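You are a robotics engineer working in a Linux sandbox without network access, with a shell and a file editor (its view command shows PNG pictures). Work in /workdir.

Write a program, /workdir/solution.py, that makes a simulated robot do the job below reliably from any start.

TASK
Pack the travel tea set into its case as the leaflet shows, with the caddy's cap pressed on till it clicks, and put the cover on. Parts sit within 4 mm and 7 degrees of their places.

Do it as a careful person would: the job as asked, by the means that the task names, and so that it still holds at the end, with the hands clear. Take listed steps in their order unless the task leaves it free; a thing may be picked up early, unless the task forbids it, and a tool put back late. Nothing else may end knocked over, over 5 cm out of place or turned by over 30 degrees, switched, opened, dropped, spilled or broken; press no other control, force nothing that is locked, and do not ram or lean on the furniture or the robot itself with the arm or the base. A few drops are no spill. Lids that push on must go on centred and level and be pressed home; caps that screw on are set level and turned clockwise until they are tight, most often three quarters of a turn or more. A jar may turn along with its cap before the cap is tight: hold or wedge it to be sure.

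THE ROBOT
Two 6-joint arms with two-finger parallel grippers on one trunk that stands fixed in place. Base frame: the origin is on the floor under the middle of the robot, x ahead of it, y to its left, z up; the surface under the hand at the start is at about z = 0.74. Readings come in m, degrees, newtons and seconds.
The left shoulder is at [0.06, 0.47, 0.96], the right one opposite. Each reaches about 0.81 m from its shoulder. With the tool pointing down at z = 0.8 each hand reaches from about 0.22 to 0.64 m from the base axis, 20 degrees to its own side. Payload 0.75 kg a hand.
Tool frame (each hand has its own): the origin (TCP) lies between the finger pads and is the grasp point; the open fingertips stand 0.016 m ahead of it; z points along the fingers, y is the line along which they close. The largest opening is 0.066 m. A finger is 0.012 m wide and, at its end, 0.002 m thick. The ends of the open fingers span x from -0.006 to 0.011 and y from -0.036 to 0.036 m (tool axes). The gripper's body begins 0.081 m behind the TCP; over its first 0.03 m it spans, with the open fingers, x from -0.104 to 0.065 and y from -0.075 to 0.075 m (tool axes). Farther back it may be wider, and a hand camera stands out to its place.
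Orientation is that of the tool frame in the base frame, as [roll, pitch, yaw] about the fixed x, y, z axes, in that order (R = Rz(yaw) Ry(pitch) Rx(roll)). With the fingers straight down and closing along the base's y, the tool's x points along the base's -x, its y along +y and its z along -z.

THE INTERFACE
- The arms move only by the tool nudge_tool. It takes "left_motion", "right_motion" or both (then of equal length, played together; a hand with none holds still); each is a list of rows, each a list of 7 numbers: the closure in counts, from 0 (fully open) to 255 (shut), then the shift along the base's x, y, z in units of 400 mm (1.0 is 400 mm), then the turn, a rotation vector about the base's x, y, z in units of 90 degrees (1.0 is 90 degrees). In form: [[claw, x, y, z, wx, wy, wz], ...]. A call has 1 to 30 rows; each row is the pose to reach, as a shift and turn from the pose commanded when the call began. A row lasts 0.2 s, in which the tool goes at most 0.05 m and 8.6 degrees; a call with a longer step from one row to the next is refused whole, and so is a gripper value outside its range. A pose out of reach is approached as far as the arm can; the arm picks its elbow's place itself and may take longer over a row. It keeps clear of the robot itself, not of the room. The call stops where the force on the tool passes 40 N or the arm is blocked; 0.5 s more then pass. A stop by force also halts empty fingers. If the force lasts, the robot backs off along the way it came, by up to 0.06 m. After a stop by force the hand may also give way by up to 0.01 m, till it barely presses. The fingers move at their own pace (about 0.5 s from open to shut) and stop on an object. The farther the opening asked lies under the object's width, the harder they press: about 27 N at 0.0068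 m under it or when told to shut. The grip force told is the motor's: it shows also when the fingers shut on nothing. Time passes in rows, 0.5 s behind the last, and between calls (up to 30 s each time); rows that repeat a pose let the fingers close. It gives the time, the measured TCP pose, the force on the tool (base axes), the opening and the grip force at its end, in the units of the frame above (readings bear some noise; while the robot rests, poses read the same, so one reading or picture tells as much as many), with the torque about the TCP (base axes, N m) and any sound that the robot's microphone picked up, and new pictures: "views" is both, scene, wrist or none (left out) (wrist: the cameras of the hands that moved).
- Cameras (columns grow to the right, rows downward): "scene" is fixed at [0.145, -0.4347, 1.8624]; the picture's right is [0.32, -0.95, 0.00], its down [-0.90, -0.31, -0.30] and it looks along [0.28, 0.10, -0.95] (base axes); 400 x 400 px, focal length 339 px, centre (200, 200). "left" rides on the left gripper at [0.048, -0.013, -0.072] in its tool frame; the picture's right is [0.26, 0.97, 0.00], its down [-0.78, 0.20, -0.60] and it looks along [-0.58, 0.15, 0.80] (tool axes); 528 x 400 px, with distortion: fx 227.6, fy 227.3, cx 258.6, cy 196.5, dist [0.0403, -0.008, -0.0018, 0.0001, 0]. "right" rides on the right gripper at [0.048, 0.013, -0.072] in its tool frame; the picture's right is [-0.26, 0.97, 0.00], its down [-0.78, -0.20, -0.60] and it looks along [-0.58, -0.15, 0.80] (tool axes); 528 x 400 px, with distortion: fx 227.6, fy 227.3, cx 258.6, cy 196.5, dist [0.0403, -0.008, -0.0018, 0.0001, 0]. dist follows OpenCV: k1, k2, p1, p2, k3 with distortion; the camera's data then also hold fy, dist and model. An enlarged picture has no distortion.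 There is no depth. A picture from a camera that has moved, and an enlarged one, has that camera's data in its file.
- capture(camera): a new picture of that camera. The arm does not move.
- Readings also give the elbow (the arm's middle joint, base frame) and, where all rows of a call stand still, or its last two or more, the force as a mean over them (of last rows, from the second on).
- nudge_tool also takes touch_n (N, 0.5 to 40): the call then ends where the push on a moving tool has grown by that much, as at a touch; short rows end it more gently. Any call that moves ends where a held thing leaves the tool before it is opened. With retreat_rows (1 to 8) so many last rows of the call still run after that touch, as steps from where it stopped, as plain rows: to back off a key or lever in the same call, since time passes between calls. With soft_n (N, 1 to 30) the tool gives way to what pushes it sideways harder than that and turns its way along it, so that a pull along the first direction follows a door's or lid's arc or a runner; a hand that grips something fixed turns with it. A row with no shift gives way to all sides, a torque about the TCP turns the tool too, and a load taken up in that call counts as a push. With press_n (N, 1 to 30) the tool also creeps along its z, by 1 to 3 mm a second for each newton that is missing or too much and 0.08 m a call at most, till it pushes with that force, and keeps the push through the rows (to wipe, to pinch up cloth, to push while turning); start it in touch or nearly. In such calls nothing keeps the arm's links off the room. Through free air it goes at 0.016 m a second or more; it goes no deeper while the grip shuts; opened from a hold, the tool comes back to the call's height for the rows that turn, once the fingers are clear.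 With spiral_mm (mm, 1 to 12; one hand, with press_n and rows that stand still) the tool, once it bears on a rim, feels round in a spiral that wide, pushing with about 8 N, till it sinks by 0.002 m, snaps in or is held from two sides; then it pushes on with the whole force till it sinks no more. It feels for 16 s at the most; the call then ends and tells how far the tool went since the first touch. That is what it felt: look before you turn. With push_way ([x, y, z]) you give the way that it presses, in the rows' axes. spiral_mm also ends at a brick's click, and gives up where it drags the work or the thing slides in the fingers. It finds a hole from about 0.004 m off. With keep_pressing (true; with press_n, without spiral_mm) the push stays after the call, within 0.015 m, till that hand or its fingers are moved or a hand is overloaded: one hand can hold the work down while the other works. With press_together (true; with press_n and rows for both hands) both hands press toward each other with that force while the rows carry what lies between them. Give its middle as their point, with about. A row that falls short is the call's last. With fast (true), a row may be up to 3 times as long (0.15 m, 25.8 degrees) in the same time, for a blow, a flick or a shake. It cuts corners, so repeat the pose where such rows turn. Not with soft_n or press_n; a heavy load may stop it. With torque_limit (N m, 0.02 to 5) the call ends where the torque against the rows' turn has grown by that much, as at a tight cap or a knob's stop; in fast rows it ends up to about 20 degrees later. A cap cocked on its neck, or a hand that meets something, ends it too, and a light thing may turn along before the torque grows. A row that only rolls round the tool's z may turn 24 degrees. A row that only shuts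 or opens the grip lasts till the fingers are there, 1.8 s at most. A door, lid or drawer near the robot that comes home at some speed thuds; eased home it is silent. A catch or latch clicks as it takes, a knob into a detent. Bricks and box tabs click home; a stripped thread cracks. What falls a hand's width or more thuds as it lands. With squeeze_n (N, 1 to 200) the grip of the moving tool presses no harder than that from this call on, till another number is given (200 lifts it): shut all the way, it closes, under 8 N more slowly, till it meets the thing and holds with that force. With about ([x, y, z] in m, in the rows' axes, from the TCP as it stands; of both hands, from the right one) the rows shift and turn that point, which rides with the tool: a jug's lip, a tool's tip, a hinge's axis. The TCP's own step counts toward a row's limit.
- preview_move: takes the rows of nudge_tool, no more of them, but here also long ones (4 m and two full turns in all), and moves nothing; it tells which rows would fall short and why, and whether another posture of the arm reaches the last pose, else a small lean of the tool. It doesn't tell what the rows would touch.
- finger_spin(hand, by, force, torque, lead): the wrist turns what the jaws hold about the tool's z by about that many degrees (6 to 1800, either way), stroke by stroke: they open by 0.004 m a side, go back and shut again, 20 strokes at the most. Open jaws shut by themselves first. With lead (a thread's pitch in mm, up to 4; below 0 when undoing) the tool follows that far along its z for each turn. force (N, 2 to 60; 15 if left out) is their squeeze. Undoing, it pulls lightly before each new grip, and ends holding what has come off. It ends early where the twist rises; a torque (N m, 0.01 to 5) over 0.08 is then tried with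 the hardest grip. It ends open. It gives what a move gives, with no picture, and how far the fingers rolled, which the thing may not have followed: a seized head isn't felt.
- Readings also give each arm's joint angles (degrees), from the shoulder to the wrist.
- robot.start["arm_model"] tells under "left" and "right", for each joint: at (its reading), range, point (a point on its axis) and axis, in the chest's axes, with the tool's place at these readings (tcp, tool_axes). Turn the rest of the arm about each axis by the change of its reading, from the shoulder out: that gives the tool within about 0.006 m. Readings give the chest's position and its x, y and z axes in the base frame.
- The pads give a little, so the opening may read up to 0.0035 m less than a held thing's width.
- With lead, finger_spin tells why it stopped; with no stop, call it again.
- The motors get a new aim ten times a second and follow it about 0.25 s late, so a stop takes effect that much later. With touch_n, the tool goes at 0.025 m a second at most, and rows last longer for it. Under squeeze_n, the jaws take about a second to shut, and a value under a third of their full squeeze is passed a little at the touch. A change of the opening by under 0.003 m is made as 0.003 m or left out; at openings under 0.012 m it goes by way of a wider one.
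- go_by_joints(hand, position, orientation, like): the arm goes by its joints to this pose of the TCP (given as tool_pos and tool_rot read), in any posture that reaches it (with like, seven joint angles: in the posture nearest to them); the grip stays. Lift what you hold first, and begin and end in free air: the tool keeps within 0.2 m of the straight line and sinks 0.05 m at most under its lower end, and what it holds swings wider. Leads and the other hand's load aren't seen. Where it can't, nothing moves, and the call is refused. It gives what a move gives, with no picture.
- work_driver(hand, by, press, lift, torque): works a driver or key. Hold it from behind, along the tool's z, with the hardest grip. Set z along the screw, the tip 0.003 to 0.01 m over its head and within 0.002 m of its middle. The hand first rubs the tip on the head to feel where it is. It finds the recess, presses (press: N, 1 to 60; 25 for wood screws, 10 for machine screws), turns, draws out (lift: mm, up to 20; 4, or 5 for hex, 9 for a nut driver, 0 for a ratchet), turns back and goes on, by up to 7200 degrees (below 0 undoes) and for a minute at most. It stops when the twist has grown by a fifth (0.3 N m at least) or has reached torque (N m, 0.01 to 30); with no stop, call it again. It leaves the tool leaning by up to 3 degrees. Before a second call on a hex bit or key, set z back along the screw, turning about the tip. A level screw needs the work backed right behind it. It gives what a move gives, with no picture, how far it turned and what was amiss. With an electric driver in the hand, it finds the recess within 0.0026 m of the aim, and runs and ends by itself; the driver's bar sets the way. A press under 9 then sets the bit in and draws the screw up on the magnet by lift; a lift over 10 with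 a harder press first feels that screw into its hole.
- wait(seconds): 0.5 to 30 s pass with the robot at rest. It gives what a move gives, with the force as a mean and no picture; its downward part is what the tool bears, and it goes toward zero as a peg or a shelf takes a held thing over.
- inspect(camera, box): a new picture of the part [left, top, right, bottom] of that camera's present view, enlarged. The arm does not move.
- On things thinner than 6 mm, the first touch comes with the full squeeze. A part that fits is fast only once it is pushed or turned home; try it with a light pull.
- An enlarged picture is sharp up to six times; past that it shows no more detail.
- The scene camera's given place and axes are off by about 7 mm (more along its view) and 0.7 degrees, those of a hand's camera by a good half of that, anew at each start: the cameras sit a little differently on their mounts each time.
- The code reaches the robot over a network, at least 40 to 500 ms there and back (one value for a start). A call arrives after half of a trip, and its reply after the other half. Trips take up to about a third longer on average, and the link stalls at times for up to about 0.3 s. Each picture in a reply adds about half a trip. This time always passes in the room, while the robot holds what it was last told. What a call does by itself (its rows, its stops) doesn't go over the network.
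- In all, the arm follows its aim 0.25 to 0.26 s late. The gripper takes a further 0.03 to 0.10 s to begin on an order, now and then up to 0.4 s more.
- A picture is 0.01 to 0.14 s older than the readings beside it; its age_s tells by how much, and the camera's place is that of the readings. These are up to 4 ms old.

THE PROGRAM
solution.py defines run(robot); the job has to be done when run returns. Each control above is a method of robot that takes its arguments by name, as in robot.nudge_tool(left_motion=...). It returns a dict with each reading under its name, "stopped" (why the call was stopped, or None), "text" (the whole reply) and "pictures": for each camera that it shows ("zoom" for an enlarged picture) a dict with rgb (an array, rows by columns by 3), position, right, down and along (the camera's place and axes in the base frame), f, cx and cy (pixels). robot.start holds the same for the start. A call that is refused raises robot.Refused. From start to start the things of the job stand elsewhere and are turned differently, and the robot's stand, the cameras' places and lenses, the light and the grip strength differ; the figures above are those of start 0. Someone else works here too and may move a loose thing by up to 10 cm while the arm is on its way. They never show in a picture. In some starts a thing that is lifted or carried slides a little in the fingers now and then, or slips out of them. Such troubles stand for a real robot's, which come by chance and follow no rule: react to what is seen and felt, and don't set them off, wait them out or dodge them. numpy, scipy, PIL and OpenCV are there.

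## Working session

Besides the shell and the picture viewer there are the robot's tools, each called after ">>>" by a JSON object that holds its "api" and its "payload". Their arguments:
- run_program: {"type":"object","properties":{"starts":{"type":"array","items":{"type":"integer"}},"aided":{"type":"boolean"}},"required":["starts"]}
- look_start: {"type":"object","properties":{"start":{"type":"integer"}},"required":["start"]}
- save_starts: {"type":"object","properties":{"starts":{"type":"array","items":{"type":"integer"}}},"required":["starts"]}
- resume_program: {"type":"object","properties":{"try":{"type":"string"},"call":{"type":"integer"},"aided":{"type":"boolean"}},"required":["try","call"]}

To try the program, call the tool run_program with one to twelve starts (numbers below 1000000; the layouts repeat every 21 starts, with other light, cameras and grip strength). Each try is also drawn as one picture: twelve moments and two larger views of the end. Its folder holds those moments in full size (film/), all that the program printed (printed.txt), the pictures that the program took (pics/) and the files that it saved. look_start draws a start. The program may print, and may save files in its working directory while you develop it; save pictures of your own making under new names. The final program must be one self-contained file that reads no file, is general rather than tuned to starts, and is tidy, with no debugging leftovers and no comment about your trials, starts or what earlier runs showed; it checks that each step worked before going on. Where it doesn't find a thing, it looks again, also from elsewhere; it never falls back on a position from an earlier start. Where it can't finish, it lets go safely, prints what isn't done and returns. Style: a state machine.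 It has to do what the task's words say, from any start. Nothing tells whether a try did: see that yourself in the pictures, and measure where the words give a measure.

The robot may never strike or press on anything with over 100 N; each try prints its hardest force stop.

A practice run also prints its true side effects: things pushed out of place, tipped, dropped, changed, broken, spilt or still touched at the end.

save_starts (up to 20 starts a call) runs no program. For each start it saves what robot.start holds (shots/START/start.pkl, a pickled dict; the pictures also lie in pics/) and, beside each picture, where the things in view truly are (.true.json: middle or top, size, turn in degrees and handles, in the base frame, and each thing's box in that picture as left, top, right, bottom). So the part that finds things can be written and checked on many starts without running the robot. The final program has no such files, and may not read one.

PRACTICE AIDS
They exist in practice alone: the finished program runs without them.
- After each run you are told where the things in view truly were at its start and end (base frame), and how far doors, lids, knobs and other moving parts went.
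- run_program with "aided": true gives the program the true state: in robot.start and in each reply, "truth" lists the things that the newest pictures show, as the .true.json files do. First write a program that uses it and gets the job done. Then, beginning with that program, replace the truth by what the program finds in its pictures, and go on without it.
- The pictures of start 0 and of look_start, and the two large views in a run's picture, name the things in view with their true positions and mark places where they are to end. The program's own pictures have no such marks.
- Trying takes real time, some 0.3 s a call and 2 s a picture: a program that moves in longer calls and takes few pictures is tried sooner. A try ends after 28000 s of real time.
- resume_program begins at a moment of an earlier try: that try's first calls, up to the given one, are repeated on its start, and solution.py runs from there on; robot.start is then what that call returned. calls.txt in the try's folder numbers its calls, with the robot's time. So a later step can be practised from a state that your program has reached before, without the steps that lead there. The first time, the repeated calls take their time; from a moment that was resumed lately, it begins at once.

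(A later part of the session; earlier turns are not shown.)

```bash
cd /workdir && cat src/e_arm.py src/f_find.py
```

```text
# ---------------------------------------------------------------- moving an arm

OPEN = 0.066
FRICTION = np.array([0.33, 0.66, 0.43, 0.1, 0.08, 0.3]) * DEG
SAG = np.array([2.75, 1.5, 3.0]) * DEG
SCATTER = spread(0.5, 0.12)


class Blocked(Exception):
    """An arm cannot go where it is meant to."""


class Arm:
    """One arm. It rests off its aim by a pose offset, by its sag, and by a friction band against
    each joint's last motion. A Kalman filter learns the three, and every row makes up for them."""

    def __init__(self, robot, hand):
        self.robot, self.hand, self.reply = robot, hand, robot.start
        start = robot.start
        shoulder = start["chest position"] + np.array(start["arm_model"][hand]["point"][1]) @ start["chest axes"]
        self.given_base = self.base = pose(None, shoulder)
        self.side = 1 if hand == "left" else -1
        self.given_mount = inv(self.reading) @ camera_pose(start["pictures"][hand])
        self.mount, self.offset, self.play = self.given_mount, np.zeros(6), np.zeros(6)
        self.claw, self.heard = 0.0, ""
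        self._restart(sagged=True)

    @property
    def reading(self):
        rotation = Rotation.from_euler("xyz", self.reply[self.hand + "_tool_rot"], degrees=True)
        return pose(rotation.as_matrix(), self.reply[self.hand + "_tool_pos"])

    @property
    def q(self):
        return joints(self.given_base, self.reading)

    @property
    def tool(self):
        """Where the tool truly is."""
        return chain(self.base, self.q + self.offset + self.play)[0]

    @property
    def width(self):
        return self.reply[self.hand + "_grip_width"]

    @property
    def push(self):
        """The force with which the tool presses down, friction included."""
        return self.reply[self.hand + "_contact_force"][2]

    def solve(self, T):
        """True joint angles for true tool poses, and whether the arm can take them with ease."""
        q = joints(self.base, T)
        return q, np.all((np.minimum(q, q - self.offset) > JOINT_LOW) & (q - self.offset < JOINT_HIGH), axis=-1)

    def drawn_in(self, T):
        """Tool poses drawn toward the shoulder as far as they lie out of easy reach."""
        wrist = T[..., :3, 3] - HAND_LENGTH * T[..., :3, 2] - self.base[:3, 3]
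        excess = norm(wrist[..., :2], axis=-1) - np.sqrt(np.maximum((REACH - 4 * MM) ** 2 - wrist[..., 2] ** 2, 0))
        return shifted(T, -np.maximum(excess, 0)[..., None] * unit(wrist * [1, 1, 0]))

    def _restart(self, sagged):
        """Begin the filter anew, with the aim taken from the readings."""
        self.lag = np.r_[np.zeros(6), FRICTION, SAG]
        self.lag_doubt = np.diag(np.r_[spread(3, 1.0), 0.2 * FRICTION + 0.02 * DEG, 0.3 * SAG] ** 2)
        self.aim = self.q - sagged * self._slopes(self.q, np.zeros(6))[0] @ self.lag

    def _slopes(self, q, way):
        """How the joints' lag depends on the filter's state, and on a change of the tool's pose."""
        T, axes, points = chain(self.given_base, np.maximum(q, JOINT_LOW - JOINT_SLACK))
        by_pose = inv(twists(axes, points, T))
        lever = np.cross(axes, T[:3, 3] - 0.12 * T[:3, 2] - points)[:, 2]
        sag = -lever[:, None] * np.eye(4)[[3, 0, 1, 2, 2, 3], :3]
        return np.c_[by_pose[:, :3] @ T[:3, :3].T, by_pose[:, 3:], -np.diag(way), sag], by_pose

    def _send(self, aims):
        """Play joint aims as rows."""
        targets, last = [], chain(self.given_base, self.aim)[0]
        for T in chain(self.given_base, aims)[0]:
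            step = log6(inv(last) @ T)
            targets += list(between(last, T, int(max(norm(step[:3]) / 0.048, norm(step[3:]) / (8.2 * DEG))) + 1))
            last = T
        for batch in np.array_split(np.array(targets), (len(targets) + 20) // 21):
            base = chain(self.given_base, self.aim)[0]
            rotvec = Rotation.from_matrix(batch[:, :3, :3] @ base[:3, :3].T).as_rotvec(degrees=True)
            rows = np.c_[np.full(len(batch), self.claw), (batch[:, :3, 3] - base[:3, 3]) / 0.4, rotvec / 90]
            self.reply = self.robot.nudge_tool(**{self.hand + "_motion": rows.tolist()})
            self.aim = joints(self.given_base, batch[-1])
            self.heard += str(self.reply.get("heard", ""))
            if self.reply["stopped"] or "out of reach" in self.reply["text"]:
                self._restart(sagged=not self.reply["stopped"])
                raise Blocked(self.reply["stopped"] or "out of reach")

    def _learn(self, H, by_pose, lag):
        """Correct the filter by the lag measured at some joints. A wild reading counts for less."""
        error = lag - H @ self.lag
        doubt = H @ self.lag_doubt @ H.T + by_pose * SCATTER ** 2 @ by_pose.T + (0.04 * DEG) ** 2 * np.eye(len(H))
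        gain = self.lag_doubt @ H.T @ inv(doubt) / max(1.0, np.sqrt(error @ inv(doubt) @ error / 40))
        self.lag = self.lag + gain @ error
        self.lag_doubt -= gain @ H @ self.lag_doubt

    def follow(self, path, learn=np.inf):
        """Go through true joint angles, one row each. A miss of more than learn is put down
        to a contact, and does not teach the filter."""
        path = np.asarray(path) - self.offset - self.play
        if (path < np.minimum(JOINT_LOW - JOINT_SLACK, self.q - DEG)).any() or (path > JOINT_HIGH + JOINT_SLACK).any():
            raise Blocked("out of reach")
        here, way, aims, before = self.q, np.zeros(6), [], self.reading
        for q in path:
            moves = np.abs(q - here) > 0.05 * DEG
            way, here = np.where(moves, np.sign(q - here), way), np.where(moves, q, here)
            slopes, by_pose = self._slopes(here, way)
            aims.append(here - slopes @ self.lag)
        wanted, aimed = chain(self.given_base, np.array([path, aims]))[0][..., :3, 3]
        if norm(aimed - wanted, axis=1).max() > 0.06:
            self._restart(sagged=True)
            raise Blocked("the arm lags too far")
        self._send(np.array(aims + aims[-1:] * 2))
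        travel = min(norm(log6(inv(before) @ self.reading) * [1, 1, 1, 0.2, 0.2, 0.2]), 0.3)
        self.lag_doubt[:6, :6] += np.diag(spread(0.1 + 3 * travel, 0.02 + 0.6 * travel) ** 2)
        if way.any() and norm(self.reading[:3, 3] - wanted[-1]) < learn:
            self._learn(slopes[way != 0], by_pose[way != 0], (self.q - self.aim)[way != 0])

    def straight(self, T, step=0.012, learn=np.inf):
        """Go along a straight line to a true tool pose."""
        way = log6(inv(self.tool) @ T)
        count = int(max(norm(way[:3]) / step, norm(way[3:]) / (5 * DEG))) + 1
        self.follow(self.solve(between(self.tool, T, count))[0], learn)

    def settle(self, T, within, learn=np.inf):
        """Go to a true tool pose, and try again while it is missed. Returns the last miss."""
        for _ in range(4):
            self.straight(T, 0.008, learn)
            miss = log6(inv(self.tool) @ T)
            if norm(miss[:3]) >= learn or norm(miss[:3]) < within and norm(miss[3:]) < 0.8 * DEG:
                break
        return norm(miss[:3])

    def grip(self, width):
        """Open the fingers to a width, or shut them (width 0)."""
        self.claw = float(np.clip(255 * (1 - width / OPEN), 0, 255))
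        self._send(np.array([self.aim] * 2))

    def look(self):
        reply = self.robot.capture(camera=self.hand)
        self.heard += str(reply.get("heard", ""))
        return Shot(self, reply["pictures"][self.hand])


# ---------------------------------------------------------------- finding and tracking things

TABLE = 0.74
WORKTOP = ((0.24, 0.76), (-0.45, 0.46))
AREAS = {"case": ((0.3, 0.7), (-0.5, 0.2)), "board": ((0.35, 0.65), (-0.15, 0.42)), "cover": ((0.3, 0.7), (-0.85, -0.25)),
         "basket": ((0.4, 0.65), (0.15, 0.75)), "leaflet": ((0.68, 0.9), (-0.5, 0.1))}
SHAPES = {"case": CASE, "board": BOARD, "cover": COVER, "basket": BASKET, "leaflet": LEAFLET, **PARTS}
STANDING, ASKEW = spread(15, 0.15, 15, rise=0.3), spread(15, 15)


def yaws(step, span=(0, 360)):
    return turn(2, np.arange(*span, step) * DEG)


def lattice(area, step, z, rotations=np.eye(3)[None]):
    """Poses on a grid over ranges of x and y, with each of some rotations."""
    places = np.stack(np.meshgrid(*(np.arange(*span, step) for span in area), [z]), -1).reshape(-1, 1, 3)
    return pose(rotations, places).reshape(-1, 4, 4)


def around(point, reach):
    return [(point[k] - reach, point[k] + reach) for k in (0, 1)]


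def peaks(shots, patches, poses, count, apart, others=()):
    """The poses that agree best with the shots' colours and lie well apart, each nudged to its best."""
    score, result = likeness(shots, patches, poses), []
    step = spread(0.12 * apart / MM, 0.0, 4.0, 0.0)
    while len(result) < count and score.max(initial=0) > 0.1:
        T = poses[score.argmax()]
        score[norm(poses[:, :2, 3] - T[:2, 3], axis=1) < apart] = 0
        trials = pose(None, T[:3, 3]) @ exp6(Fit.DRAWS[::8] * step) @ pose(T[:3, :3])
        fine = likeness(shots, patches, trials, others)
        result.append((fine.max(), trials[fine.argmax()]))
    return sorted(result, key=lambda entry: -entry[0])


def viewers(shots, shape, T, count):
    """Up to so many of the shots that show a shape best."""
    points = apply(T, shape.points[::max(1, len(shape.points) // 40)])
    merit = [shot.shows(points).mean() / norm(shot.camera[:3, 3] - points.mean(0)) for shot in shots]
    return [shots[i] for i in np.argsort(merit)[::-1][:count] if merit[i] > 0.3]


def toppled(shape, R):
    """How a part rests when tipped over by a rotation: its pose over the origin, and its patches."""
    rest = pose(R, np.r_[-(R @ shape.middle)[:2], -(shape.points @ R[2]).min()])
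    ring = circle(1.0, 0.0, 20)[:, :3] / MM
    reach = (apply(rest, shape.points) @ ring.T).max(0)[:, None] + 8 * MM
    patches = [(points, normals, (paints[0] + " lit",)) for points, normals, paints in shape.patches[-2::-1]]
    if not shape.round:
        patches = [(points, normals @ R, paints) for points, normals, paints in shape.patches[:-1]]
    return rest, patches + [(apply(inv(rest), reach * ring), unit(ring + 0.3 * UP) @ R, GROUND)]


def pinched(name, grip):
    """A grip (the tool's pose in a thing's frame) once the fingers have centred and squared the thing."""
    T = inv(grip)
    if not SHAPES[name].round:
        T = pose(turn(2, np.arctan(T[0, 1] / T[1, 1]))) @ T
    return inv(shifted(T, [0.0, -apply(T, apply(grip, TIP * MM * UP) * [1, 0, 1])[1], 0.0]))


def in_hand(shot, name, grip, others):
    """A fit of a held thing, and whether it has slid from a grip: it can only do so between the pads."""
    shape, start = SHAPES[name], shot.tool @ inv(grip)
    pads = shot.tool @ pose(None, (PAD_X * MM, 0.0, 0.012))
    firm = Fit([shot], shape, start, np.r_[1.2 * MM, 0.4 * MM, 1.2 * MM, 1.2 * DEG, 1.5 * DEG, 0.5 * DEG], others, pads)
    best, loose = firm, np.r_[3 * MM, 0.5 * MM, 3 * MM, 3 * DEG, 5 * DEG, 0.5 * DEG]
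    for slide, angle in itertools.product((0, 6, 12), (0, -10, 10, -22, 22)):
        if best.support < 0.85 or not (slide or angle):
            slid = pads @ pose(turn(1, angle * DEG), slide * MM * UP) @ inv(pads) @ start
            best = max(best, Fit([shot], shape, slid, loose, others, pads), key=lambda fit: fit.support)
    return (best, True) if best.support > max(firm.support + 0.07, 0.7) else (firm, False)


class Scene:
    """The bodies in the room, kept up to date from every picture."""

    def __init__(self, arms):
        self.map, self.bodies, self.packed, self.lost = Map(arms), {}, {}, set()

    def others(self, *names):
        gone = self.lost.union(self.packed if "case" in self.lost else ())
        return [body for name, body in self.bodies.items() if name not in names and name not in gone]

    def seat(self, name):
        """The pose in which a thing belongs."""
        parent, place, _ = SEATS[name]
        return levelled(self.bodies[parent].T) @ pose(None, np.array(place) * MM)

    def awaited(self, name):
        """Whether a thing has a seat that is ready for it."""
        return name in SEATS and SEATS[name][0] in ("case", *self.packed) and "case" in self.bodies

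    def seated(self, name):
        shape, off = SHAPES[name], inv(self.seat(name)) @ self.bodies[name].T
        return (name not in self.lost and norm(apply(off, shape.middle) - shape.middle) < 3.2 * MM
                and lean(off) < 5.5 * DEG and (shape.round or abs(off[2, 0]) < 1.7 * DEG))

    def pack(self, name):
        """From now on a thing rides with the case."""
        self.packed[name] = inv(self.bodies["case"].T) @ self.bodies[name].T

    def level(self, points):
        """The height of the table, the board or the case at some places."""
        level = np.full(points.shape[:-1], TABLE)
        for body in self.others(*PARTS, "cover", "basket", "leaflet"):
            level[body.gap(points * [1, 1, 0] + (TABLE + 4 * MM) * UP) < 0] = TABLE + body.shape.height
        return level

    def ground(self, name, T):
        """The height at which a thing would stand at a pose's place."""
        if self.awaited(name) and norm((T - self.seat(name))[:2, 3]) < 5 * MM:
            return self.seat(name)[2, 3]
        return self.level(T[:3, 3]) if name in PARTS else TABLE

    def put(self, name, T, sigma=ASKEW):
        """Take a body to be at a pose, whatever was known of it."""
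        body = self.bodies.setdefault(name, Body(name, SHAPES[name], T))
        body.T = T
        self.map.assume(body, sigma)
        self.lost.discard(name)

    def enter(self, name, T):
        """Put a body flat on the ground if it nearly is so, and else as it is."""
        rise = self.ground(name, T) - T[2, 3]
        if lean(T) < 6 * DEG and abs(rise) < 3.5 * MM:
            self.put(name, shifted(levelled(T), rise * UP), STANDING)
        else:
            self.put(name, T)
        self.carry_along()

    def carry_along(self):
        for name, place in self.packed.items():
            self.put(name, self.bodies["case"].T @ place, spread(0.7, 0.7, 5))

    def sightings(self, shots, sigma, names):
        """Fit the named bodies in each shot, near where they are taken to be."""
        result = []
        for name in names:
            body = self.bodies[name]
            for shot in viewers(shots, body.shape, body.T, 6 if name in PARTS else len(shots)):
                fit = Fit([shot], body.shape, body.T, sigma, self.others(name))
                if fit.support > 0.55 and fit.count > 30:
                    result.append(sighting(shot, body, fit))
        return result

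    def find_cameras(self, shots):
        """Find how each camera sits on its hand, from the fingers' edges."""
        found = []
        for shot in shots:
            fit = max((Fit([shot], shot.fingers, shot.camera @ inv(mount), spread(6, 0.45))
                       for mount in (shot.arm.mount, shot.arm.given_mount)), key=lambda fit: fit.support)
            if fit.support > 0.75:
                fit.information *= 0.2
                found.append(sighting(shot, None, fit))
                self.map.solve(found)
        self.map.solve(found, keep=True)
        for shot in shots:
            shot.mask_fingers()

    def find_landmark(self, shots, name, twin):
        """Find the case or the board while the arms' readings are still some degrees off.
        Its twin is the turn after which it looks much the same."""
        shape, options = SHAPES[name], []
        for _, found in peaks(shots, shape.patches, lattice(AREAS[name], 0.025, TABLE, yaws(12)), 1, 0.08):
            for T in (found, found @ pose(turn(2, twin))):
                fits = []
                near = lattice(around(T[:3, 3], 0.045), 0.013, TABLE, T[:3, :3] @ yaws(6, (-12, 13)))
                for shot in viewers(shots, shape, T, 8):
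                    for _, start in peaks([shot], shape.patches, near, 1, 0.05):
                        fit = Fit([shot], shape, Fit([shot], shape, start, spread(8, 3.5, rise=15)).T, spread(4, 2, rise=8))
                        if fit.support > 0.6 and fit.count > 60:
                            fits.append((shot, fit))
                options.append((sum(fit.count * (fit.support - 0.5) for _, fit in fits), T, fits))
        _, T, fits = max(options, key=lambda option: option[0], default=(0, None, []))
        if fits:
            self.enter(name, T)
        return [sighting(shot, self.bodies[name], fit) for shot, fit in fits]

    def judge(self, shots, name, T):
        """A thing's pose near a guess, with a score from its edges and colours.
        It is taken to stand flat unless a tilted pose fits clearly better."""
        shape, others = SHAPES[name], self.others(name)
        shots, tipped = viewers(shots, shape, T, 5), lean(T) > 35 * DEG
        patches = toppled(shape, T[:3, :3])[1] if tipped else shape.patches

        def rated(start, sigma, trust):
            fit = Fit(shots, shape, start, sigma, others)
            merit = trust * fit.support * (fit.support > 0.5) * likeness(shots, patches, fit.T[None], others)[0]
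            return merit, fit.support, fit.T

        if not shape.outlines and not len(shape.edges):
            return likeness(shots, patches, T[None], others)[0], T
        flat = shifted(levelled(T), (self.ground(name, T) - T[2, 3]) * UP)
        options = [] if tipped else [rated(flat, spread(5, 0.3, 6, rise=0.7), 1.0)]
        if name in PARTS and (tipped or options[0][1] < 0.8):
            middle = pose(None, shape.middle)
            for draws in Fit.DRAWS.reshape(-1, 4, 6).swapaxes(0, 1):
                trials = T @ middle @ exp6(draws * spread(4, 12, 4)) @ inv(middle)
                options.append(rated(trials[likeness(shots, patches, trials).argmax()], spread(2.5, 6), 0.87))
            options.append(rated(max(options, key=lambda option: option[0])[2], spread(1.5, 4), 0.87))
        return max(options, key=lambda option: option[0])[::2]

    def candidates(self, shots, name, area, tilt):
        """Likely poses of a thing within an area, standing or tipped over, each with its score."""
        shape, result = SHAPES[name], []
        rest, patches = toppled(shape, turn(0, tilt)) if tilt else (np.eye(4), shape.patches)
        if name in PARTS:
            rotations = yaws(360) if shape.round and tilt in (0, np.pi) else yaws(20 if shape.round else 12)
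            poses, apart = lattice(area, 0.01 if tilt else 0.007, TABLE + 4 * MM, rotations), 0.03
            if name in self.bodies:
                poses[:, 2, 3] = np.maximum(self.level(poses[:, :3, 3]), poses[:, 2, 3])
            for body in self.others(name, "board"):
                poses = poses[body.gap(poses[:, :3, 3] + 10 * MM * UP) > (20 if body.name == "leaflet" else 6) * MM]
        else:
            poses, apart = lattice(area, 0.02, TABLE, yaws(10)), 0.06
        for score, T in peaks(shots, patches, poses @ rest, 8 if tilt else 4, apart, self.others(name)):
            if score > max([0.25] + [entry[0] for entry in result]):
                result.append((*self.judge(shots, name, T), name))
        return result

    def find(self, shots, names, area):
        """Look for things where they were or belong, and then all over an area, standing and lying."""
        names, found = list(names), []
        self.lost.update(names)
        for name in filter(self.bodies.get, names):
            last = self.bodies[name].T
            guesses = [last] + ([pose(levelled(last)[:3, :3], self.seat(name)[:3, 3])] if self.awaited(name) else [])
            found += [(*self.judge(shots, name, T), name) for T in guesses]
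        for tilts, needed in (((), 0.6), ((0,), 0.42), ((55,), 0.42), ((90, 180), 0.3)):
            found += [entry for name in names for tilt in tilts if name in PARTS or not tilt
                      for entry in self.candidates(shots, name, area, tilt * DEG)]
            for score, T, name in sorted(found, key=lambda entry: -entry[0]):
                middle, rivals = apply(T, SHAPES[name].middle), self.others("board", "case", *self.packed)
                if name in names and score > needed and all(body.gap(middle) > 4 * MM for body in rivals):
                    self.enter(name, T)
                    names.remove(name)

    def survey(self, shots):
        """Calibrate the arms on the case and the board, and find everything else."""
        self.find_cameras(shots)
        self.map.solve(self.find_landmark(shots, "case", np.pi) + self.find_landmark(shots, "board", np.pi / 2))
        if "case" not in self.bodies:
            return
        for sigma in (spread(6, 1.5), spread(3, 1.0)):
            self.map.solve(self.sightings(shots, sigma, list(self.bodies)))
        for name in ("cover", "basket", "leaflet"):
            self.find(shots, [name], AREAS[name])
        self.find(shots, PARTS, WORKTOP)
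        for sigma, keep in ((spread(2.5, 1.5), False), (spread(1.5, 1.0), True)):
            self.map.solve(self.sightings(shots, sigma, [body.name for body in self.others("basket", "leaflet")]), keep)

    def observe(self, shot, held, focus):
        """Bring the map and the arm's calibration up to date with a shot, and return the fits made.
        The body in focus may have been nudged; any other that plainly is not where it should be is lost."""
        seen, strays, fits = [], [], {}
        for body in self.others("basket", "leaflet", held, *(set(self.packed) - {focus})):
            if norm(body.middle - shot.camera[:3, 3]) < 0.3 + body.shape.size:
                tries = [(spread(2.0, 0.8), shot.tool)] + [(spread(4, 4), None)] * (body.name == focus and focus in PARTS)
                fit = max((Fit([shot], body.shape, body.T, sigma, self.others(body.name), pivot) for sigma, pivot in tries),
                          key=lambda fit: fit.support)
                if fit.count > 30 and fit.support > 0.65:
                    seen.append(sighting(shot, body, fit))
                    fits[body.name] = fit
                elif fit.count > 45 and body.name not in ("board", *self.packed):
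                    strays.append(body.name)
        for _, body, there, information in seen:
            error = log6(inv(shot.camera @ there) @ body.T)
            if error @ inv(inv(information) + np.diag(spread(1.5, 2.0) ** 2)) @ error > 9:
                self.map.loosen(body, spread(5, 0.0, 3, rise=0.0))
            elif body.name == focus:
                self.map.loosen(body, spread(1.0, 0.0, 0.4, rise=0.0))
        self.map.solve(seen, keep=True)
        shot.arm.play = shot.play
        if focus in self.packed:
            self.pack(focus)
        self.carry_along()
        for name in strays:
            if likeness([shot], SHAPES[name].patches[:-1], self.bodies[name].T[None], self.others(name))[0] < 0.2:
                self.lost.add(name)
        return fits
```

```bash
cd /workdir && cat src/g_plan.py
```

```text
# ---------------------------------------------------------------- planning grips and ways

# Height of the grip on the thing, how far the fingertips reach past it, width there, opening to go in.
HOLDS = {name: np.array(values) * MM for name, values in {
    "scoop": (12.5, 4.5, 22, 42), "pot": (33, 9, 59.5, 66), "pitcher": (45, 11, 52.5, 66), "caddy": (41, 10, 45, 62),
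    "cap": (10, 6, 46, 62), "infuser": (33.5, 4.5, 54, 66), "lid": (21, 4.5, 14, 34), "cover": (112.5, 10, 16, 44),
    **{name: (29, 7, 46.3, 63) for name in PARTS if "cup" in name}}.items()}
TRANSIT, BACK_OFF, LET_GO = 0.826, 0.075, 0.012
RELAY = 3.0


@functools.cache
def grips(name):
    """Tool poses, in a thing's frame, that hold it across its y axis, and what each costs.
    The dear ones hold it high up and by the very fingertips, which reaches farther.
    The scoop is held off its middle, so that the camera sees both its ends."""
    shape, (height, depth) = SHAPES[name], HOLDS[name][:2]
    table = [(tilt, side, height, depth, (side / 16) ** 2) for side in ((0,) if shape.round else (0, -8, 8, -16, 16, -24, 24))
             for tilt in (0, 9, 18, 26, 33, 40, 46, 52, -9, -18, -26, -33, -40)]
    if shape.round:
        top = max(height, min(shape.height - 5 * MM, height + 9 * MM))
        table += [(tilt, 0, top, reach * MM, 6 - reach) for tilt in (44, 48, 51, 54, 57) for reach in (4, 1, -2)]
    tilt, side, height, depth, cost = np.array(table).T
    R = turn(0, side * DEG) @ turn(1, np.pi - tilt * DEG)
    place = height[:, None] * UP - PAD_X * MM * R[..., 0] - (TIP * MM - depth)[:, None] * R[..., 2]
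    return pose(R, place - [0.016 * (name == "scoop"), 0, 0]), cost


def equivalents(name, T, arm):
    """The poses in which a thing looks the same as at T."""
    if not SHAPES[name].round:
        return T @ pose(yaws(180))
    x, y, _ = T[2, :3] if lean(T) > 30 * DEG else (T - arm.base)[:3, 3] * [1, 1, 0] @ T[:3, :3]
    return T @ pose(turn(2, np.arctan2(y, x)) @ yaws(10))


def skin(x, y, z, step):
    """Points on the faces of a box."""
    axes = [np.linspace(*span, int(np.ceil((span[1] - span[0]) / step)) + 1) for span in (x, y, z)]
    return [p for p in itertools.product(*axes) if any(v in span for v, span in zip(p, (x, y, z)))]


HAND = np.array(skin((-22, 22), (-76, 76), (-100, -73), 19) + skin((22, 66), (-28, 28), (-110, -72), 19)
                + skin((-114, -22), (-28, 28), (-136, -88), 20) + skin((-35, 35), (-30, 30), (-230, -100), 35)) * MM


def hand_cloud(width):
    """Points on the hand at an opening, each with the room that it needs."""
    z = np.array([TIP, 12, 7, 0, -8, -18, -32, -47, -60])
    half, outer = np.interp(-z, [-TIP, 47], [5.1, 27]), np.interp(-z, [-TIP, 21, 47], [2.5, 17.5, 26])
    points = [np.c_[PAD_X + s * half, side * (width / MM / 2 + y), z] * MM
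              for side in (-1, 1) for s in (-1, 0, 1) for y in ((TIP - z) * 0.09, outer)]
    return np.r_[np.c_[np.concatenate(points), np.tile(1 + (TIP - z) / 20, len(points)) * MM],
                 np.c_[HAND, np.full(len(HAND), 6 * MM)]]


def load_cloud(shape, grip):
    """Points on a held thing, each with the room that it needs."""
    points = shape.points[::max(1, len(shape.points) // 60)]
    if not shape.round:
        points = np.r_[points, rectangle(*shape.corners[-1, :2] / MM, 0, 20)[:, :3]]
    return np.c_[apply(inv(grip), points), np.full(len(points), 0.12 * shape.radius)]


def clearance(poses, cloud, bodies, floor=TABLE, most=0.02):
    """For each tool pose, the least room that a cloud has to spare, up to a limit."""
    P = apply(np.float32(poses), np.float32(cloud[:, :3]))
    room = np.minimum(P[..., 2] - floor, most + cloud[:, 3])
    for body in bodies:
        corners = apply(body.T, body.shape.corners)
        low, high = corners.min(0) - most - 6 * MM, corners.max(0) + most + 6 * MM
        near = np.nonzero((P[..., 2] < high[2]) & (P[..., 1] < high[1]) & (P[..., 1] > low[1])
                          & (P[..., 0] < high[0]) & (P[..., 0] > low[0]))
        room[near] = np.minimum(room[near], body.gap(P[near]))
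    return (room - cloud[:, 3]).min(-1)


def backed(T, by):
    return shifted(T, -by * T[..., :3, 2])


def raised(T, cloud):
    """Tool poses lifted, where need be, till a cloud clears everything that stands on the table."""
    lowest = (apply(T, cloud[:, :3])[..., 2] - cloud[:, 3]).min(-1)
    return shifted(T, np.maximum(TRANSIT - lowest, 0)[..., None] * UP)


def strain(arm, T):
    """How awkward tool poses are for an arm (infinite where it cannot take them)."""
    q, possible = arm.solve(T)
    roll, pitch, spin = np.abs(np.moveaxis(q[..., 3:] / DEG, -1, 0))
    cost = ((np.maximum(42 - q[..., 2] / DEG, 0) / 12) ** 2 + (np.maximum(26 - pitch, 0) / 8) ** 2
            + (roll / 70) ** 4 + (spin / 150) ** 4)
    return np.where(possible, cost, np.inf)


def stances(arm, name, T, bodies, opening, held=None):
    """For each grip (or the one held), the best tool pose on a thing that is at a pose, and its cost."""
    poses, (holds, prices) = equivalents(name, T, arm), grips(name) if held is None else (held[None], 0.0)
    tools = poses[:, None] @ holds
    lift = max(TRANSIT - apply(poses[0], SHAPES[name].points)[:, 2].min(), 0.02) * UP
    away = arm.drawn_in(np.stack([shifted(tools, lift), backed(tools, BACK_OFF)]))
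    cost = (strain(arm, tools) + 0.3 * strain(arm, away).sum(0) + 0.5 * prices
            + ((np.pi - lean(tools)) / (32 * DEG)) ** 2 + (tools[..., 2, 1] / 0.25) ** 2)
    cloud, tried = hand_cloud(opening), np.zeros(cost.shape, bool)
    for _ in range(len(poses)):
        best = cost.argmin(0), np.arange(cost.shape[1])
        fresh = tuple(index[~tried[best] & np.isfinite(cost[best])] for index in best)
        if not len(fresh[0]):
            break
        T = tools[fresh]
        room = clearance(T, cloud, bodies)
        way = np.stack([backed(T, by) for by in (0.025, 0.05, BACK_OFF)] + [shifted(T, share * lift) for share in (0.4, 1)])
        spare = np.minimum(clearance(arm.drawn_in(way), cloud, bodies).min(0), clearance(T, cloud[cloud[:, 2] < -0.03], bodies))
        cost[fresh] += np.where(np.minimum(room, spare) > -0.3 * MM, 2 * (1 - spare / 0.02) ** 4 + np.exp(-room / MM), np.inf)
        tried[fresh] = True
    best = cost.argmin(0), np.arange(cost.shape[1])
    return cost[best], tools[best]


@dataclasses.dataclass
class Leg:
    """One arm's way to take a thing from its origin to a goal (None for its seat) with one grip."""
    cost: float
    name: str
    arm: Arm
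    grip: np.ndarray
    origin: np.ndarray
    take: np.ndarray
    goal: np.ndarray
    leave: np.ndarray


def free_spots(scene, name):
    """Poses on flat, open ground between the arms where a part could be set down, with their costs, best first."""
    shape, bodies = SHAPES[name], scene.others("board")
    spots = lattice(((0.31, 0.6), (-0.3, 0.3)), 0.015, TABLE, yaws(360 if shape.round else 30, (0, 180)))
    foot = apply(spots, shape.patches[-1][0] * [1, 1, 0])
    level = scene.level(foot)
    spots[:, 2, 3] = level[:, 0]
    room = np.min([body.gap(foot + 0.012 * UP).min(1) for body in bodies], axis=0)
    far = np.hypot(spots[:, 0, 3] - 0.06, np.abs(spots[:, 1, 3]) + 0.47)
    costs = np.maximum(far - 0.55, 0) / 0.04 + np.maximum(0.05 - room, 0) / 0.02
    costs[(np.ptp(level, axis=1) > 0) | (room < 0.012) | (foot[..., 0].min(1) < 0.275)] = np.inf
    while np.isfinite(costs.min()):
        spot = spots[costs.argmin()]
        yield spot, costs.min()
        costs[(norm(spots[:, :2, 3] - spot[:2, 3], axis=1) < 0.04) & (np.abs(spots[:, :3, 0] @ spot[:3, 0]) > 0.95)] = np.inf


def plan(scene, arms, name, aside=False):
    """The next leg toward a thing's seat: straight there, or to a free spot from where it goes better.
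    To set a part aside is to take it to any free spot."""
    bodies, origin, (_, _, width, opening) = scene.others(name), scene.bodies[name].T, HOLDS[name]

    def table(T, opening):
        return {arm: stances(arm, name, T, bodies, opening) for arm in arms}

    def best(sources, targets, goal):
        arm = min(arms, key=lambda arm: (sources[arm][0] + targets[arm][0]).min())
        costs = sources[arm][0] + targets[arm][0]
        k = costs.argmin()
        return Leg(costs[k], name, arm, grips(name)[0][k], origin, sources[arm][1][k], goal, targets[arm][1][k])

    sources = table(origin, opening)
    targets = None if aside else table(scene.seat(name), min(width + LET_GO, OPEN))
    legs = [] if aside else [best(sources, targets, None)]
    for count, (spot, cost) in enumerate(itertools.islice(free_spots(scene, name), 30) if name in PARTS else ()):
        least = min((leg.cost for leg in legs), default=np.inf)
        if least < RELAY + cost + 0.5 or (count > 5 and least < 15):
            break
        there = table(spot, opening)
        legs.append(best(sources, there, spot))
        legs[-1].cost += RELAY + 0.3 * cost + (0 if aside else best(there, targets, None).cost)
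    return min((leg for leg in legs if np.isfinite(leg.cost)), key=lambda leg: leg.cost, default=None)


def diverted(scene, leg, grip, aside):
    """A leg with a new end that suits the present grip: the seat, else a free spot, else its origin."""
    name = leg.name
    spots = free_spots(scene, name) if name in PARTS and "case" not in scene.lost else ()
    goals = [] if aside else [leg.goal]
    for goal in itertools.chain(goals, (spot for spot, _ in itertools.islice(spots, 30)), [leg.origin]):
        cost, tool = stances(leg.arm, name, scene.seat(name) if goal is None else goal, scene.others(name),
                             min(HOLDS[name][2] + LET_GO, OPEN), grip)
        if cost[0] < 15:
            return dataclasses.replace(leg, grip=grip, goal=goal, leave=tool[0])
    lowest = [apply(T, SHAPES[name].points)[:, 2].min() for T in (leg.origin, leg.take @ inv(grip))]
    leave = shifted(leg.take, (lowest[0] - lowest[1]) * UP)
    return dataclasses.replace(leg, grip=grip, goal=leave @ inv(grip), leave=leave)


def outlooks(arm, point, bodies):
    """Tool poses from which an arm's camera sees a point from up to three sides, and their cost."""
    radial, tilts = np.arctan2(*(point - arm.base[:3, 3])[1::-1]), np.arange(-10, 51, 10) * DEG
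    R = pointing(radial + np.array([[-55], [0], [55]]) * DEG, tilts)
    T = raised(pose(R, point - R @ [-0.06, 0.0, 0.165]), hand_cloud(OPEN))
    costs = strain(arm, T) + (tilts / (40 * DEG)) ** 2
    costs[clearance(T, hand_cloud(OPEN), bodies) < 0.015] = np.inf
    return [row[cost.argmin()] for row, cost in zip(T, costs) if cost.min() < 20], np.minimum(costs.min(1), 20).sum()


def route(arm, goal, cloud, bodies):
    """Joint angles for a way to a tool pose: direct where that is clear, else higher and nearer the shoulder."""
    start, best = arm.tool, (-np.inf, None)
    for rise, pull in ((0, 0), (0.03, 0), (0.03, 0.04), (0.07, 0.06), (0.1, 0.12), (0.12, 0.18)):
        vias = [shifted(T, rise * UP - pull * unit((T - arm.base)[:3, 3] * [1, 1, 0])) for T in (start, goal) if rise]
        q, possible = arm.solve(np.array([start] + vias + [goal]))
        if not possible[1:].all():
            continue
        marks = np.r_[0, np.cumsum(np.abs(np.diff(q, axis=0) / [1, 1, 1.5, 2, 2, 2]).max(1) + 1e-6)]
        count = int(marks[-1] / (3.5 * DEG)) + 3
        at = marks[-1] * (0.5 - 0.5 * np.cos(np.pi * np.arange(count + 1) / count))
        path = np.stack([np.interp(at, marks, angles) for angles in q.T], 1)
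        tools, _, points = chain(arm.base, path)
        room = clearance(tools, cloud, bodies, TRANSIT - 0.025, 0.03)
        forearm = points[:, 2:3] + np.linspace(0, 1, 7)[:, None] * (points[:, 3:4] - points[:, 2:3])
        room = np.min([room] + [body.gap(forearm).min(1) - 0.035 for body in bodies if body.name == "leaflet"], axis=0)
        needed = np.min([room[k] - 2 * MM + 0.2 * norm(tools[:, :3, 3] - tools[k, :3, 3], axis=1) for k in (0, -1)], axis=0)
        best = max(best, ((room - np.minimum(needed, 0.015)).min(), path[1:]), key=lambda entry: entry[0])
        if best[0] >= 0:
            break
    if best[0] < -0.012:
        raise Blocked("no free way")
    return best[1]
```

```bash
cd /workdir && cat src/h_job.py
```

```text
# ---------------------------------------------------------------- the job

# Hand poses for a look at the whole worktop: x, y, z, azimuth and tilt of the fingers.
VIEWPOINTS = {
    "left": [(0.33, 0.25, 1.03, 0, -10), (0.44, 0.26, 1.00, -20, -20), (0.52, 0.30, 0.97, -10, 5),
             (0.44, 0.24, 0.99, 55, -5), (0.50, 0.12, 0.96, -38, 12), (0.35, 0.09, 1.00, -52, -10),
             (0.44, 0.22, 0.98, -115, -5)],
    "right": [(0.46, -0.58, 1.03, -20, -15), (0.34, -0.54, 1.07, 0, -10), (0.43, -0.28, 1.01, -50, -5),
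              (0.33, -0.22, 1.03, 0, -10), (0.42, -0.23, 1.00, 30, -20), (0.34, -0.09, 1.00, 52, -10),
              (0.48, -0.12, 0.96, 40, 12), (0.43, -0.25, 0.98, 115, -5)]}
STEPS = [["scoop"], [name for name in PARTS if "cup" in name], ["pot", "pitcher", "caddy"], ["cap"], ["infuser"], ["lid"], ["cover"]]


class Job:
    """The state machine: each state is a method that returns the next state, or None at the end."""

    def __init__(self, robot):
        self.arms, self.refused = [Arm(robot, hand) for hand in HANDS], robot.Refused
        self.scene, self.tries, self.done = Scene(self.arms), collections.Counter(), []
        self.arm, self.name, self.leg = self.arms[0], None, None
        # While a thing is held: the tool's pose in its frame as last seen, and as when it last lay firm.
        self.grip = self.grasped = None

    def run(self):
        state = self.survey
        while state:
            state = self.step(state)
        left = [name for name in SEATS if name not in self.done]
        print("Not done: " + ", ".join(left) if left else "The set is packed and covered.")

    def step(self, state):
        try:
            return state()
        except (Blocked, self.refused):
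            self.tries["blocked"] += 1
            return self.recover if self.tries["blocked"] < 15 else self.finish if self.tries["blocked"] < 18 else None

    # -------- the thing in hand

    @property
    def body(self):
        return self.scene.bodies[self.name]

    @property
    def parent(self):
        """What the thing is about to be set on, unless that is a free spot."""
        return SEATS[self.name][0] if self.leg.goal is None else None

    @property
    def depth(self):
        """How far the thing has to go in."""
        return SEATS[self.name][2] * MM if self.parent else 0.0

    def holding(self):
        return abs(self.arm.width + 1.5 * MM - HOLDS[self.name][2]) < 5 * MM

    def slid(self):
        """Whether the grip is no longer the one that the leg was planned for."""
        change = log6(inv(self.leg.grip) @ self.grip)
        return norm(change[:3]) > 7 * MM or norm(change[3:]) > 6 * DEG

    def rest(self):
        """The pose in which the thing is to be left."""
        planned = self.leg.leave @ inv(self.leg.grip)
        if not self.parent:
            return planned
        seat = self.scene.seat(self.name)
        if self.body.shape.round:
            return pose(levelled(planned)[:3, :3], seat[:3, 3])
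        return max(equivalents(self.name, seat, self.arm), key=lambda T: T[:3, 0] @ planned[:3, 0])

    def aim(self, height):
        """The tool pose that holds the thing at a height over its place."""
        return shifted(self.rest(), height * UP) @ self.grip

    def gap(self):
        """How far the highest point of the thing's foot is from being down."""
        off = inv(self.rest()) @ self.arm.tool @ inv(self.grip)
        return off[2, 3] + norm(off[2, :2] * self.body.shape.corners[-1, :2])

    # -------- moving and looking

    def cloud(self):
        """Points on the working hand and on what it holds."""
        cloud = hand_cloud(self.arm.width)
        return cloud if self.grip is None else np.r_[cloud, load_cloud(self.body.shape, self.grip)]

    def lift(self):
        """Take the working hand up till it clears all that stands on the table."""
        T = raised(self.arm.tool, self.cloud())
        if T[2, 3] > self.arm.tool[2, 3] + 3 * MM:
            self.arm.follow(self.arm.solve(self.arm.drawn_in(between(self.arm.tool, T, 9)))[0])

    def travel(self, T):
        """Take the working hand over everything to a tool pose, or to above it."""
        self.lift()
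        cloud, bodies = self.cloud(), self.scene.others(None if self.grip is None else self.name)
        self.arm.follow(route(self.arm, self.arm.drawn_in(raised(T, cloud)), cloud, bodies))

    def park(self, arm):
        self.arm, side = arm, arm.side
        T = pose(pointing(side * 45 * DEG), arm.given_base[:3, 3] + [0.21, side * 0.21, 0.08])
        if norm((arm.tool - T)[:3, 3]) > 0.06:
            self.travel(T)

    def use(self, arm, opening):
        """Get the other arm out of an arm's way, and open this one's fingers."""
        self.park(self.arms[1 - self.arms.index(arm)])
        self.arm = arm
        if abs(arm.width - opening) > 2 * MM:
            self.lift()
            arm.grip(opening)

    def tour(self, count):
        """Take both hands to their viewpoints in turn, a little differently each time."""
        aside = (count + 1) % 3 - 1
        for arm in self.arms:
            self.use(arm, OPEN)
            for x, y, z, azimuth, tilt in VIEWPOINTS[arm.hand]:
                self.travel(pose(pointing((azimuth + 12 * aside) * DEG, tilt * DEG), (x, y + 0.03 * aside, z)))
                yield arm

    def look(self, focus=None):
        """Update the scene and the grip from a new shot. Returns the shot and the fits made in it."""
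        shot, scene = self.arm.look(), self.scene
        shot.mask_fingers()
        if self.grip is None:
            return shot, scene.observe(shot, None, focus)
        fit, slid = in_hand(shot, self.name, self.grasped, scene.others(self.name) if self.name in PARTS else ())
        fits = {self.name: fit} if fit.support > 0.6 else {}
        self.grip = inv(fit.T) @ shot.tool if fits else self.grip
        self.grasped = self.grip if slid else self.grasped
        scene.put(self.name, shot.tool @ inv(self.grip))
        fits.update(scene.observe(shot, self.name, focus))
        shot.mask(self.body.shape, shot.tool @ inv(self.grip))
        return shot, fits

    def confirm(self, name):
        """Look at a thing; if it does not show where it should, look for it round about. Returns
        whether it is still within a few millimetres and degrees of where it was taken to be."""
        before = self.scene.bodies[name].T
        shot, fits = self.look(name)
        if name not in fits:
            self.scene.find([shot], [name], around(before[:3, 3], 0.13))
        change = self.scene.bodies[name].T - before
        turned = change[:3, 2] if SHAPES[name].round else change[:3, :3] * 0.7
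        return name not in self.scene.lost and norm(change[:3, 3]) < 0.012 and norm(turned) < 8 * DEG

    def push(self, T):
        """Press down at a tool pose, harder and harder till the cap snaps home, and ease off."""
        for depth in np.arange(3, 31, 3) * MM:
            if "snap" in self.arm.heard or self.arm.push > 26:
                break
            self.arm.follow(self.arm.solve(shifted(T, -depth * UP)[None])[0], learn=0)
        self.arm.straight(self.arm.tool, learn=0)

    # -------- states

    def survey(self):
        """Find everything from all viewpoints."""
        self.scene = Scene(self.arms)
        self.scene.survey([arm.look() for arm in self.tour(self.tries["survey"])])
        self.tries["survey"] += 1
        return self.select if "case" in self.scene.bodies else self.survey if self.tries["survey"] < 3 else self.finish

    def select(self):
        """Choose the next thing in the leaflet's order, and how to take it."""
        scene, tries = self.scene, self.tries
        step = next(filter(None, ([name for name in step if name not in self.done] for step in STEPS)), [])
        for name in ("case", *SEATS) if step else ():
            if name in scene.lost and tries["search", name] < (6 if name in ("case", *step) else 2):
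                self.name = name
                return self.search
        ready = [name for name in step if name not in scene.lost and tries[name] < 9]
        if not ready or "case" in scene.lost:
            return self.finish
        for name in ready:
            if scene.seated(name):
                self.name = name
                return self.accept
        self.leg = plan(scene, self.arms, self.name) if self.name in ready else None
        self.leg = self.leg or min(filter(None, (plan(scene, self.arms, name) for name in ready)),
                                   key=lambda leg: leg.cost, default=None)
        self.name = self.leg.name if self.leg else ready[0]
        tries[self.name] += 1
        if not self.leg:
            return self.make_room
        return self.preview if self.parent and self.name in ("cap", "lid", "cover") else self.approach

    def make_room(self):
        """No grip will do: look at the thing afresh, and the next time move a neighbour away."""
        scene, places = self.scene, np.array([self.body.middle, self.scene.seat(self.name)[:3, 3]])
        self.tries["room"] += 1
        if self.tries["room"] % 2:
            scene.lost.add(self.name)
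            return self.select
        apart = {body.name: norm(places - body.middle, axis=1).min()
                 for body in scene.others(self.name, *scene.packed) if body.name in PARTS}
        near = sorted((name for name in apart if apart[name] < 0.15), key=apart.get)
        self.leg = next(filter(None, (plan(scene, self.arms, name, aside=True) for name in near)), None)
        self.name = self.leg.name if self.leg else self.name
        return self.approach if self.leg else self.select

    def search(self):
        """Look for a lost thing round where it was, and every other time from all viewpoints."""
        scene, name, shots = self.scene, self.name, []
        self.tries["search", name] += 1
        if name in scene.bodies and self.tries["search", name] % 2:
            point = self.body.middle * [1, 1, 0] + (TABLE + 0.02) * UP
            options = {arm: outlooks(arm, point, scene.others()) for arm in self.arms}
            self.use(min(options, key=lambda arm: options[arm][1]), OPEN)
            for T in options[self.arm][0]:
                self.travel(T)
                shots.append(self.look()[0])
            area = around(point, 0.16)
        else:
            shots = [self.look()[0] for _ in self.tour(self.tries["search", name] // 2)]
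            area = AREAS.get(name, WORKTOP)
        scene.find(shots, scene.lost.intersection(PARTS) if name in PARTS else [name], area)
        if name not in scene.lost:
            self.tries["search", name] += self.tries["search", name] % 2
        return self.select

    def preview(self):
        """Look at a seat that the thing will hide, from where the hand will be."""
        self.use(self.leg.arm, OPEN)
        self.travel(shifted(self.leg.leave, (self.depth + 0.02) * UP))
        if not self.confirm("case"):
            return self.select
        if self.parent != "case":
            self.look(self.parent)
        return self.approach

    def approach(self):
        """Bring the open fingers round the thing, looking at it on the way."""
        leg, arm, (_, depth, _, opening) = self.leg, self.leg.arm, HOLDS[self.name]
        hold = inv(leg.origin) @ leg.take

        def take():
            if not self.body.shape.round:
                return self.body.T @ hold
            swing = Rotation.from_rotvec(np.cross(leg.origin[:3, 2], self.body.T[:3, 2])).as_matrix()
            return pose(swing @ leg.origin[:3, :3], self.body.T[:3, 3]) @ hold

        self.use(arm, opening)
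        self.travel(backed(take(), BACK_OFF))
        for by in (BACK_OFF, 0.03):
            arm.straight(arm.drawn_in(backed(take(), by)))
            if not self.confirm(self.name):
                return self.select
        leg.take, leg.origin = take(), self.body.T
        arm.settle(backed(leg.take, depth + 0.01), 1.2 * MM)
        return self.grasp if arm.settle(leg.take, 1.8 * MM, learn=4.5 * MM) < 4.5 * MM else self.withdraw

    def grasp(self):
        grip = pinched(self.name, self.leg.grip @ inv(self.leg.take) @ self.arm.tool)
        self.arm.grip(0.0)
        if not self.holding():
            self.arm.grip(HOLDS[self.name][3])
            return self.withdraw
        self.grip = self.grasped = grip
        return self.carry

    def withdraw(self):
        """Back off from a grasp that did not come about."""
        self.arm.straight(self.arm.drawn_in(backed(self.arm.tool, BACK_OFF)), learn=0)
        self.confirm(self.name)
        return self.select

    def carry(self):
        """Lift the thing, see how it lies in the fingers, and take it over its place."""
        self.lift()
        self.look()
        if self.slid():
            self.leg = diverted(self.scene, self.leg, self.grip, aside=False)
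        self.travel(self.aim(0.0))
        return self.line_up if self.holding() else self.recover

    def line_up(self):
        """Bring the thing down to just over its place by eye."""
        arm, scene, before = self.arm, self.scene, self.scene.bodies["case"].T
        for height in (22 * MM, 7 * MM, None) if self.parent else (12 * MM, None):
            shot, fits = self.look(self.parent)
            if self.parent and self.name in PARTS and not {"case", self.parent} & set(fits):
                scene.find([shot], ["case"], around(before[:3, 3], 0.13))
            if self.parent and ("case" in scene.lost or self.name not in fits):
                return self.retry
            if self.slid() or norm((scene.bodies["case"].T - before)[:3, 3]) > 0.012:
                self.leg = diverted(scene, self.leg, self.grip, aside=False)
                return self.carry
            if height:
                arm.straight(arm.drawn_in(self.aim(self.depth + height)))
        return self.insert if self.parent else self.set_down

    def set_down(self):
        """Lower the thing onto a free spot till it stands."""
        for height in (6 * MM, -1.5 * MM):
            self.arm.straight(self.aim(height), 0.004, learn=0)
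            if self.arm.tool[2, 3] > self.aim(height)[2, 3] + 4 * MM:
                break
        return self.release

    def insert(self):
        """Lower the thing into its seat. Where it meets a rim, circle on that to find the way in."""
        arm, depth = self.arm, self.depth
        arm.heard = ""
        arm.settle(self.aim(depth + 3.5 * MM), 0.9 * MM)
        for radius in (0.0, 1.7, 3.2):
            entry = self.aim(max(depth - 7 * MM, -2 * MM))
            if radius:
                arm.follow(arm.solve(pose(None, circle(radius, 0, 14)[:, :3]) @ entry)[0], learn=0)
            arm.straight(entry, 0.004, learn=0)
            if self.gap() < depth - 3 * MM:
                arm.straight(self.aim(-2 * MM), 0.004, learn=0)
                self.look(self.parent)
                if self.gap() < max(2.8 * MM, 0.35 * depth):
                    if self.name == "cap":
                        self.push(self.aim(0.0))
                    return self.release
        return self.release if "snap" in arm.heard else self.retry

    def retry(self):
        """The thing has not gone in: try again, and every third time set it aside for a new grip."""
        self.tries["retry", self.name] += 1
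        if self.tries["retry", self.name] % 3 == 0 or "case" in self.scene.lost:
            self.leg = diverted(self.scene, self.leg, self.grip, aside=True)
        return self.carry

    def release(self):
        arm = self.arm
        self.scene.put(self.name, arm.tool @ inv(self.grip))
        if not self.parent:
            self.scene.enter(self.name, self.body.T)
        arm.straight(arm.tool, learn=0)
        self.grip = None
        arm.grip(min(HOLDS[self.name][2] + LET_GO, OPEN))
        arm.straight(arm.drawn_in(backed(arm.tool, 0.05)), 0.008, learn=0)
        return self.check

    def check(self):
        """See where the thing has come to rest."""
        self.confirm(self.name)
        if self.name == "cap" and "snap" in self.arm.heard:
            self.scene.put(self.name, self.scene.seat(self.name))
        return self.select

    def accept(self):
        """A thing sits where it belongs. The cap also has to have snapped home."""
        if self.name == "cap" and not any("snap" in arm.heard for arm in self.arms) and self.tries["press"] < 2:
            return self.press
        self.scene.pack(self.name)
        self.done.append(self.name)
        return self.select

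    def press(self):
        """Push the cap home with the shut fingertips."""
        arm, R = self.leg.arm, self.leg.leave[:3, :3]
        corner = np.array([PAD_X - 5.1 * np.clip(R[2, 0] / 0.1, -1, 1), 0.0, TIP]) * MM
        touch = pose(R, apply(self.body.T, self.body.shape.height * UP) - R @ corner)
        self.tries["press"] += 1
        self.use(arm, 0.0)
        self.travel(shifted(touch, 0.02 * UP))
        arm.settle(shifted(touch, 5 * MM * UP), 1.2 * MM)
        self.push(touch)
        arm.straight(arm.drawn_in(shifted(touch, 0.04 * UP)), learn=0)
        arm.grip(OPEN)
        return self.check

    def recover(self):
        """After a stop: rise, and go on with what is in the hand, or look for what has left it."""
        if self.grip is not None and not self.holding():
            self.scene.put(self.name, self.arm.tool @ inv(self.grip))
            self.scene.lost.add(self.name)
            self.grip = None
        self.lift()
        if self.grip is not None:
            return self.retry
        return self.select if "case" in self.scene.bodies else self.survey

    def finish(self):
        """Put back whatever is still held, and take both hands clear."""
        if self.grip is not None:
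            self.travel(self.leg.take)
            self.arm.straight(self.leg.take, 0.006, learn=0)
            self.grip = None
            self.arm.grip(OPEN)
        for arm in sorted(self.arms, key=lambda arm: arm is not self.arm):
            self.park(arm)


def run(robot):
    Job(robot).run()
```

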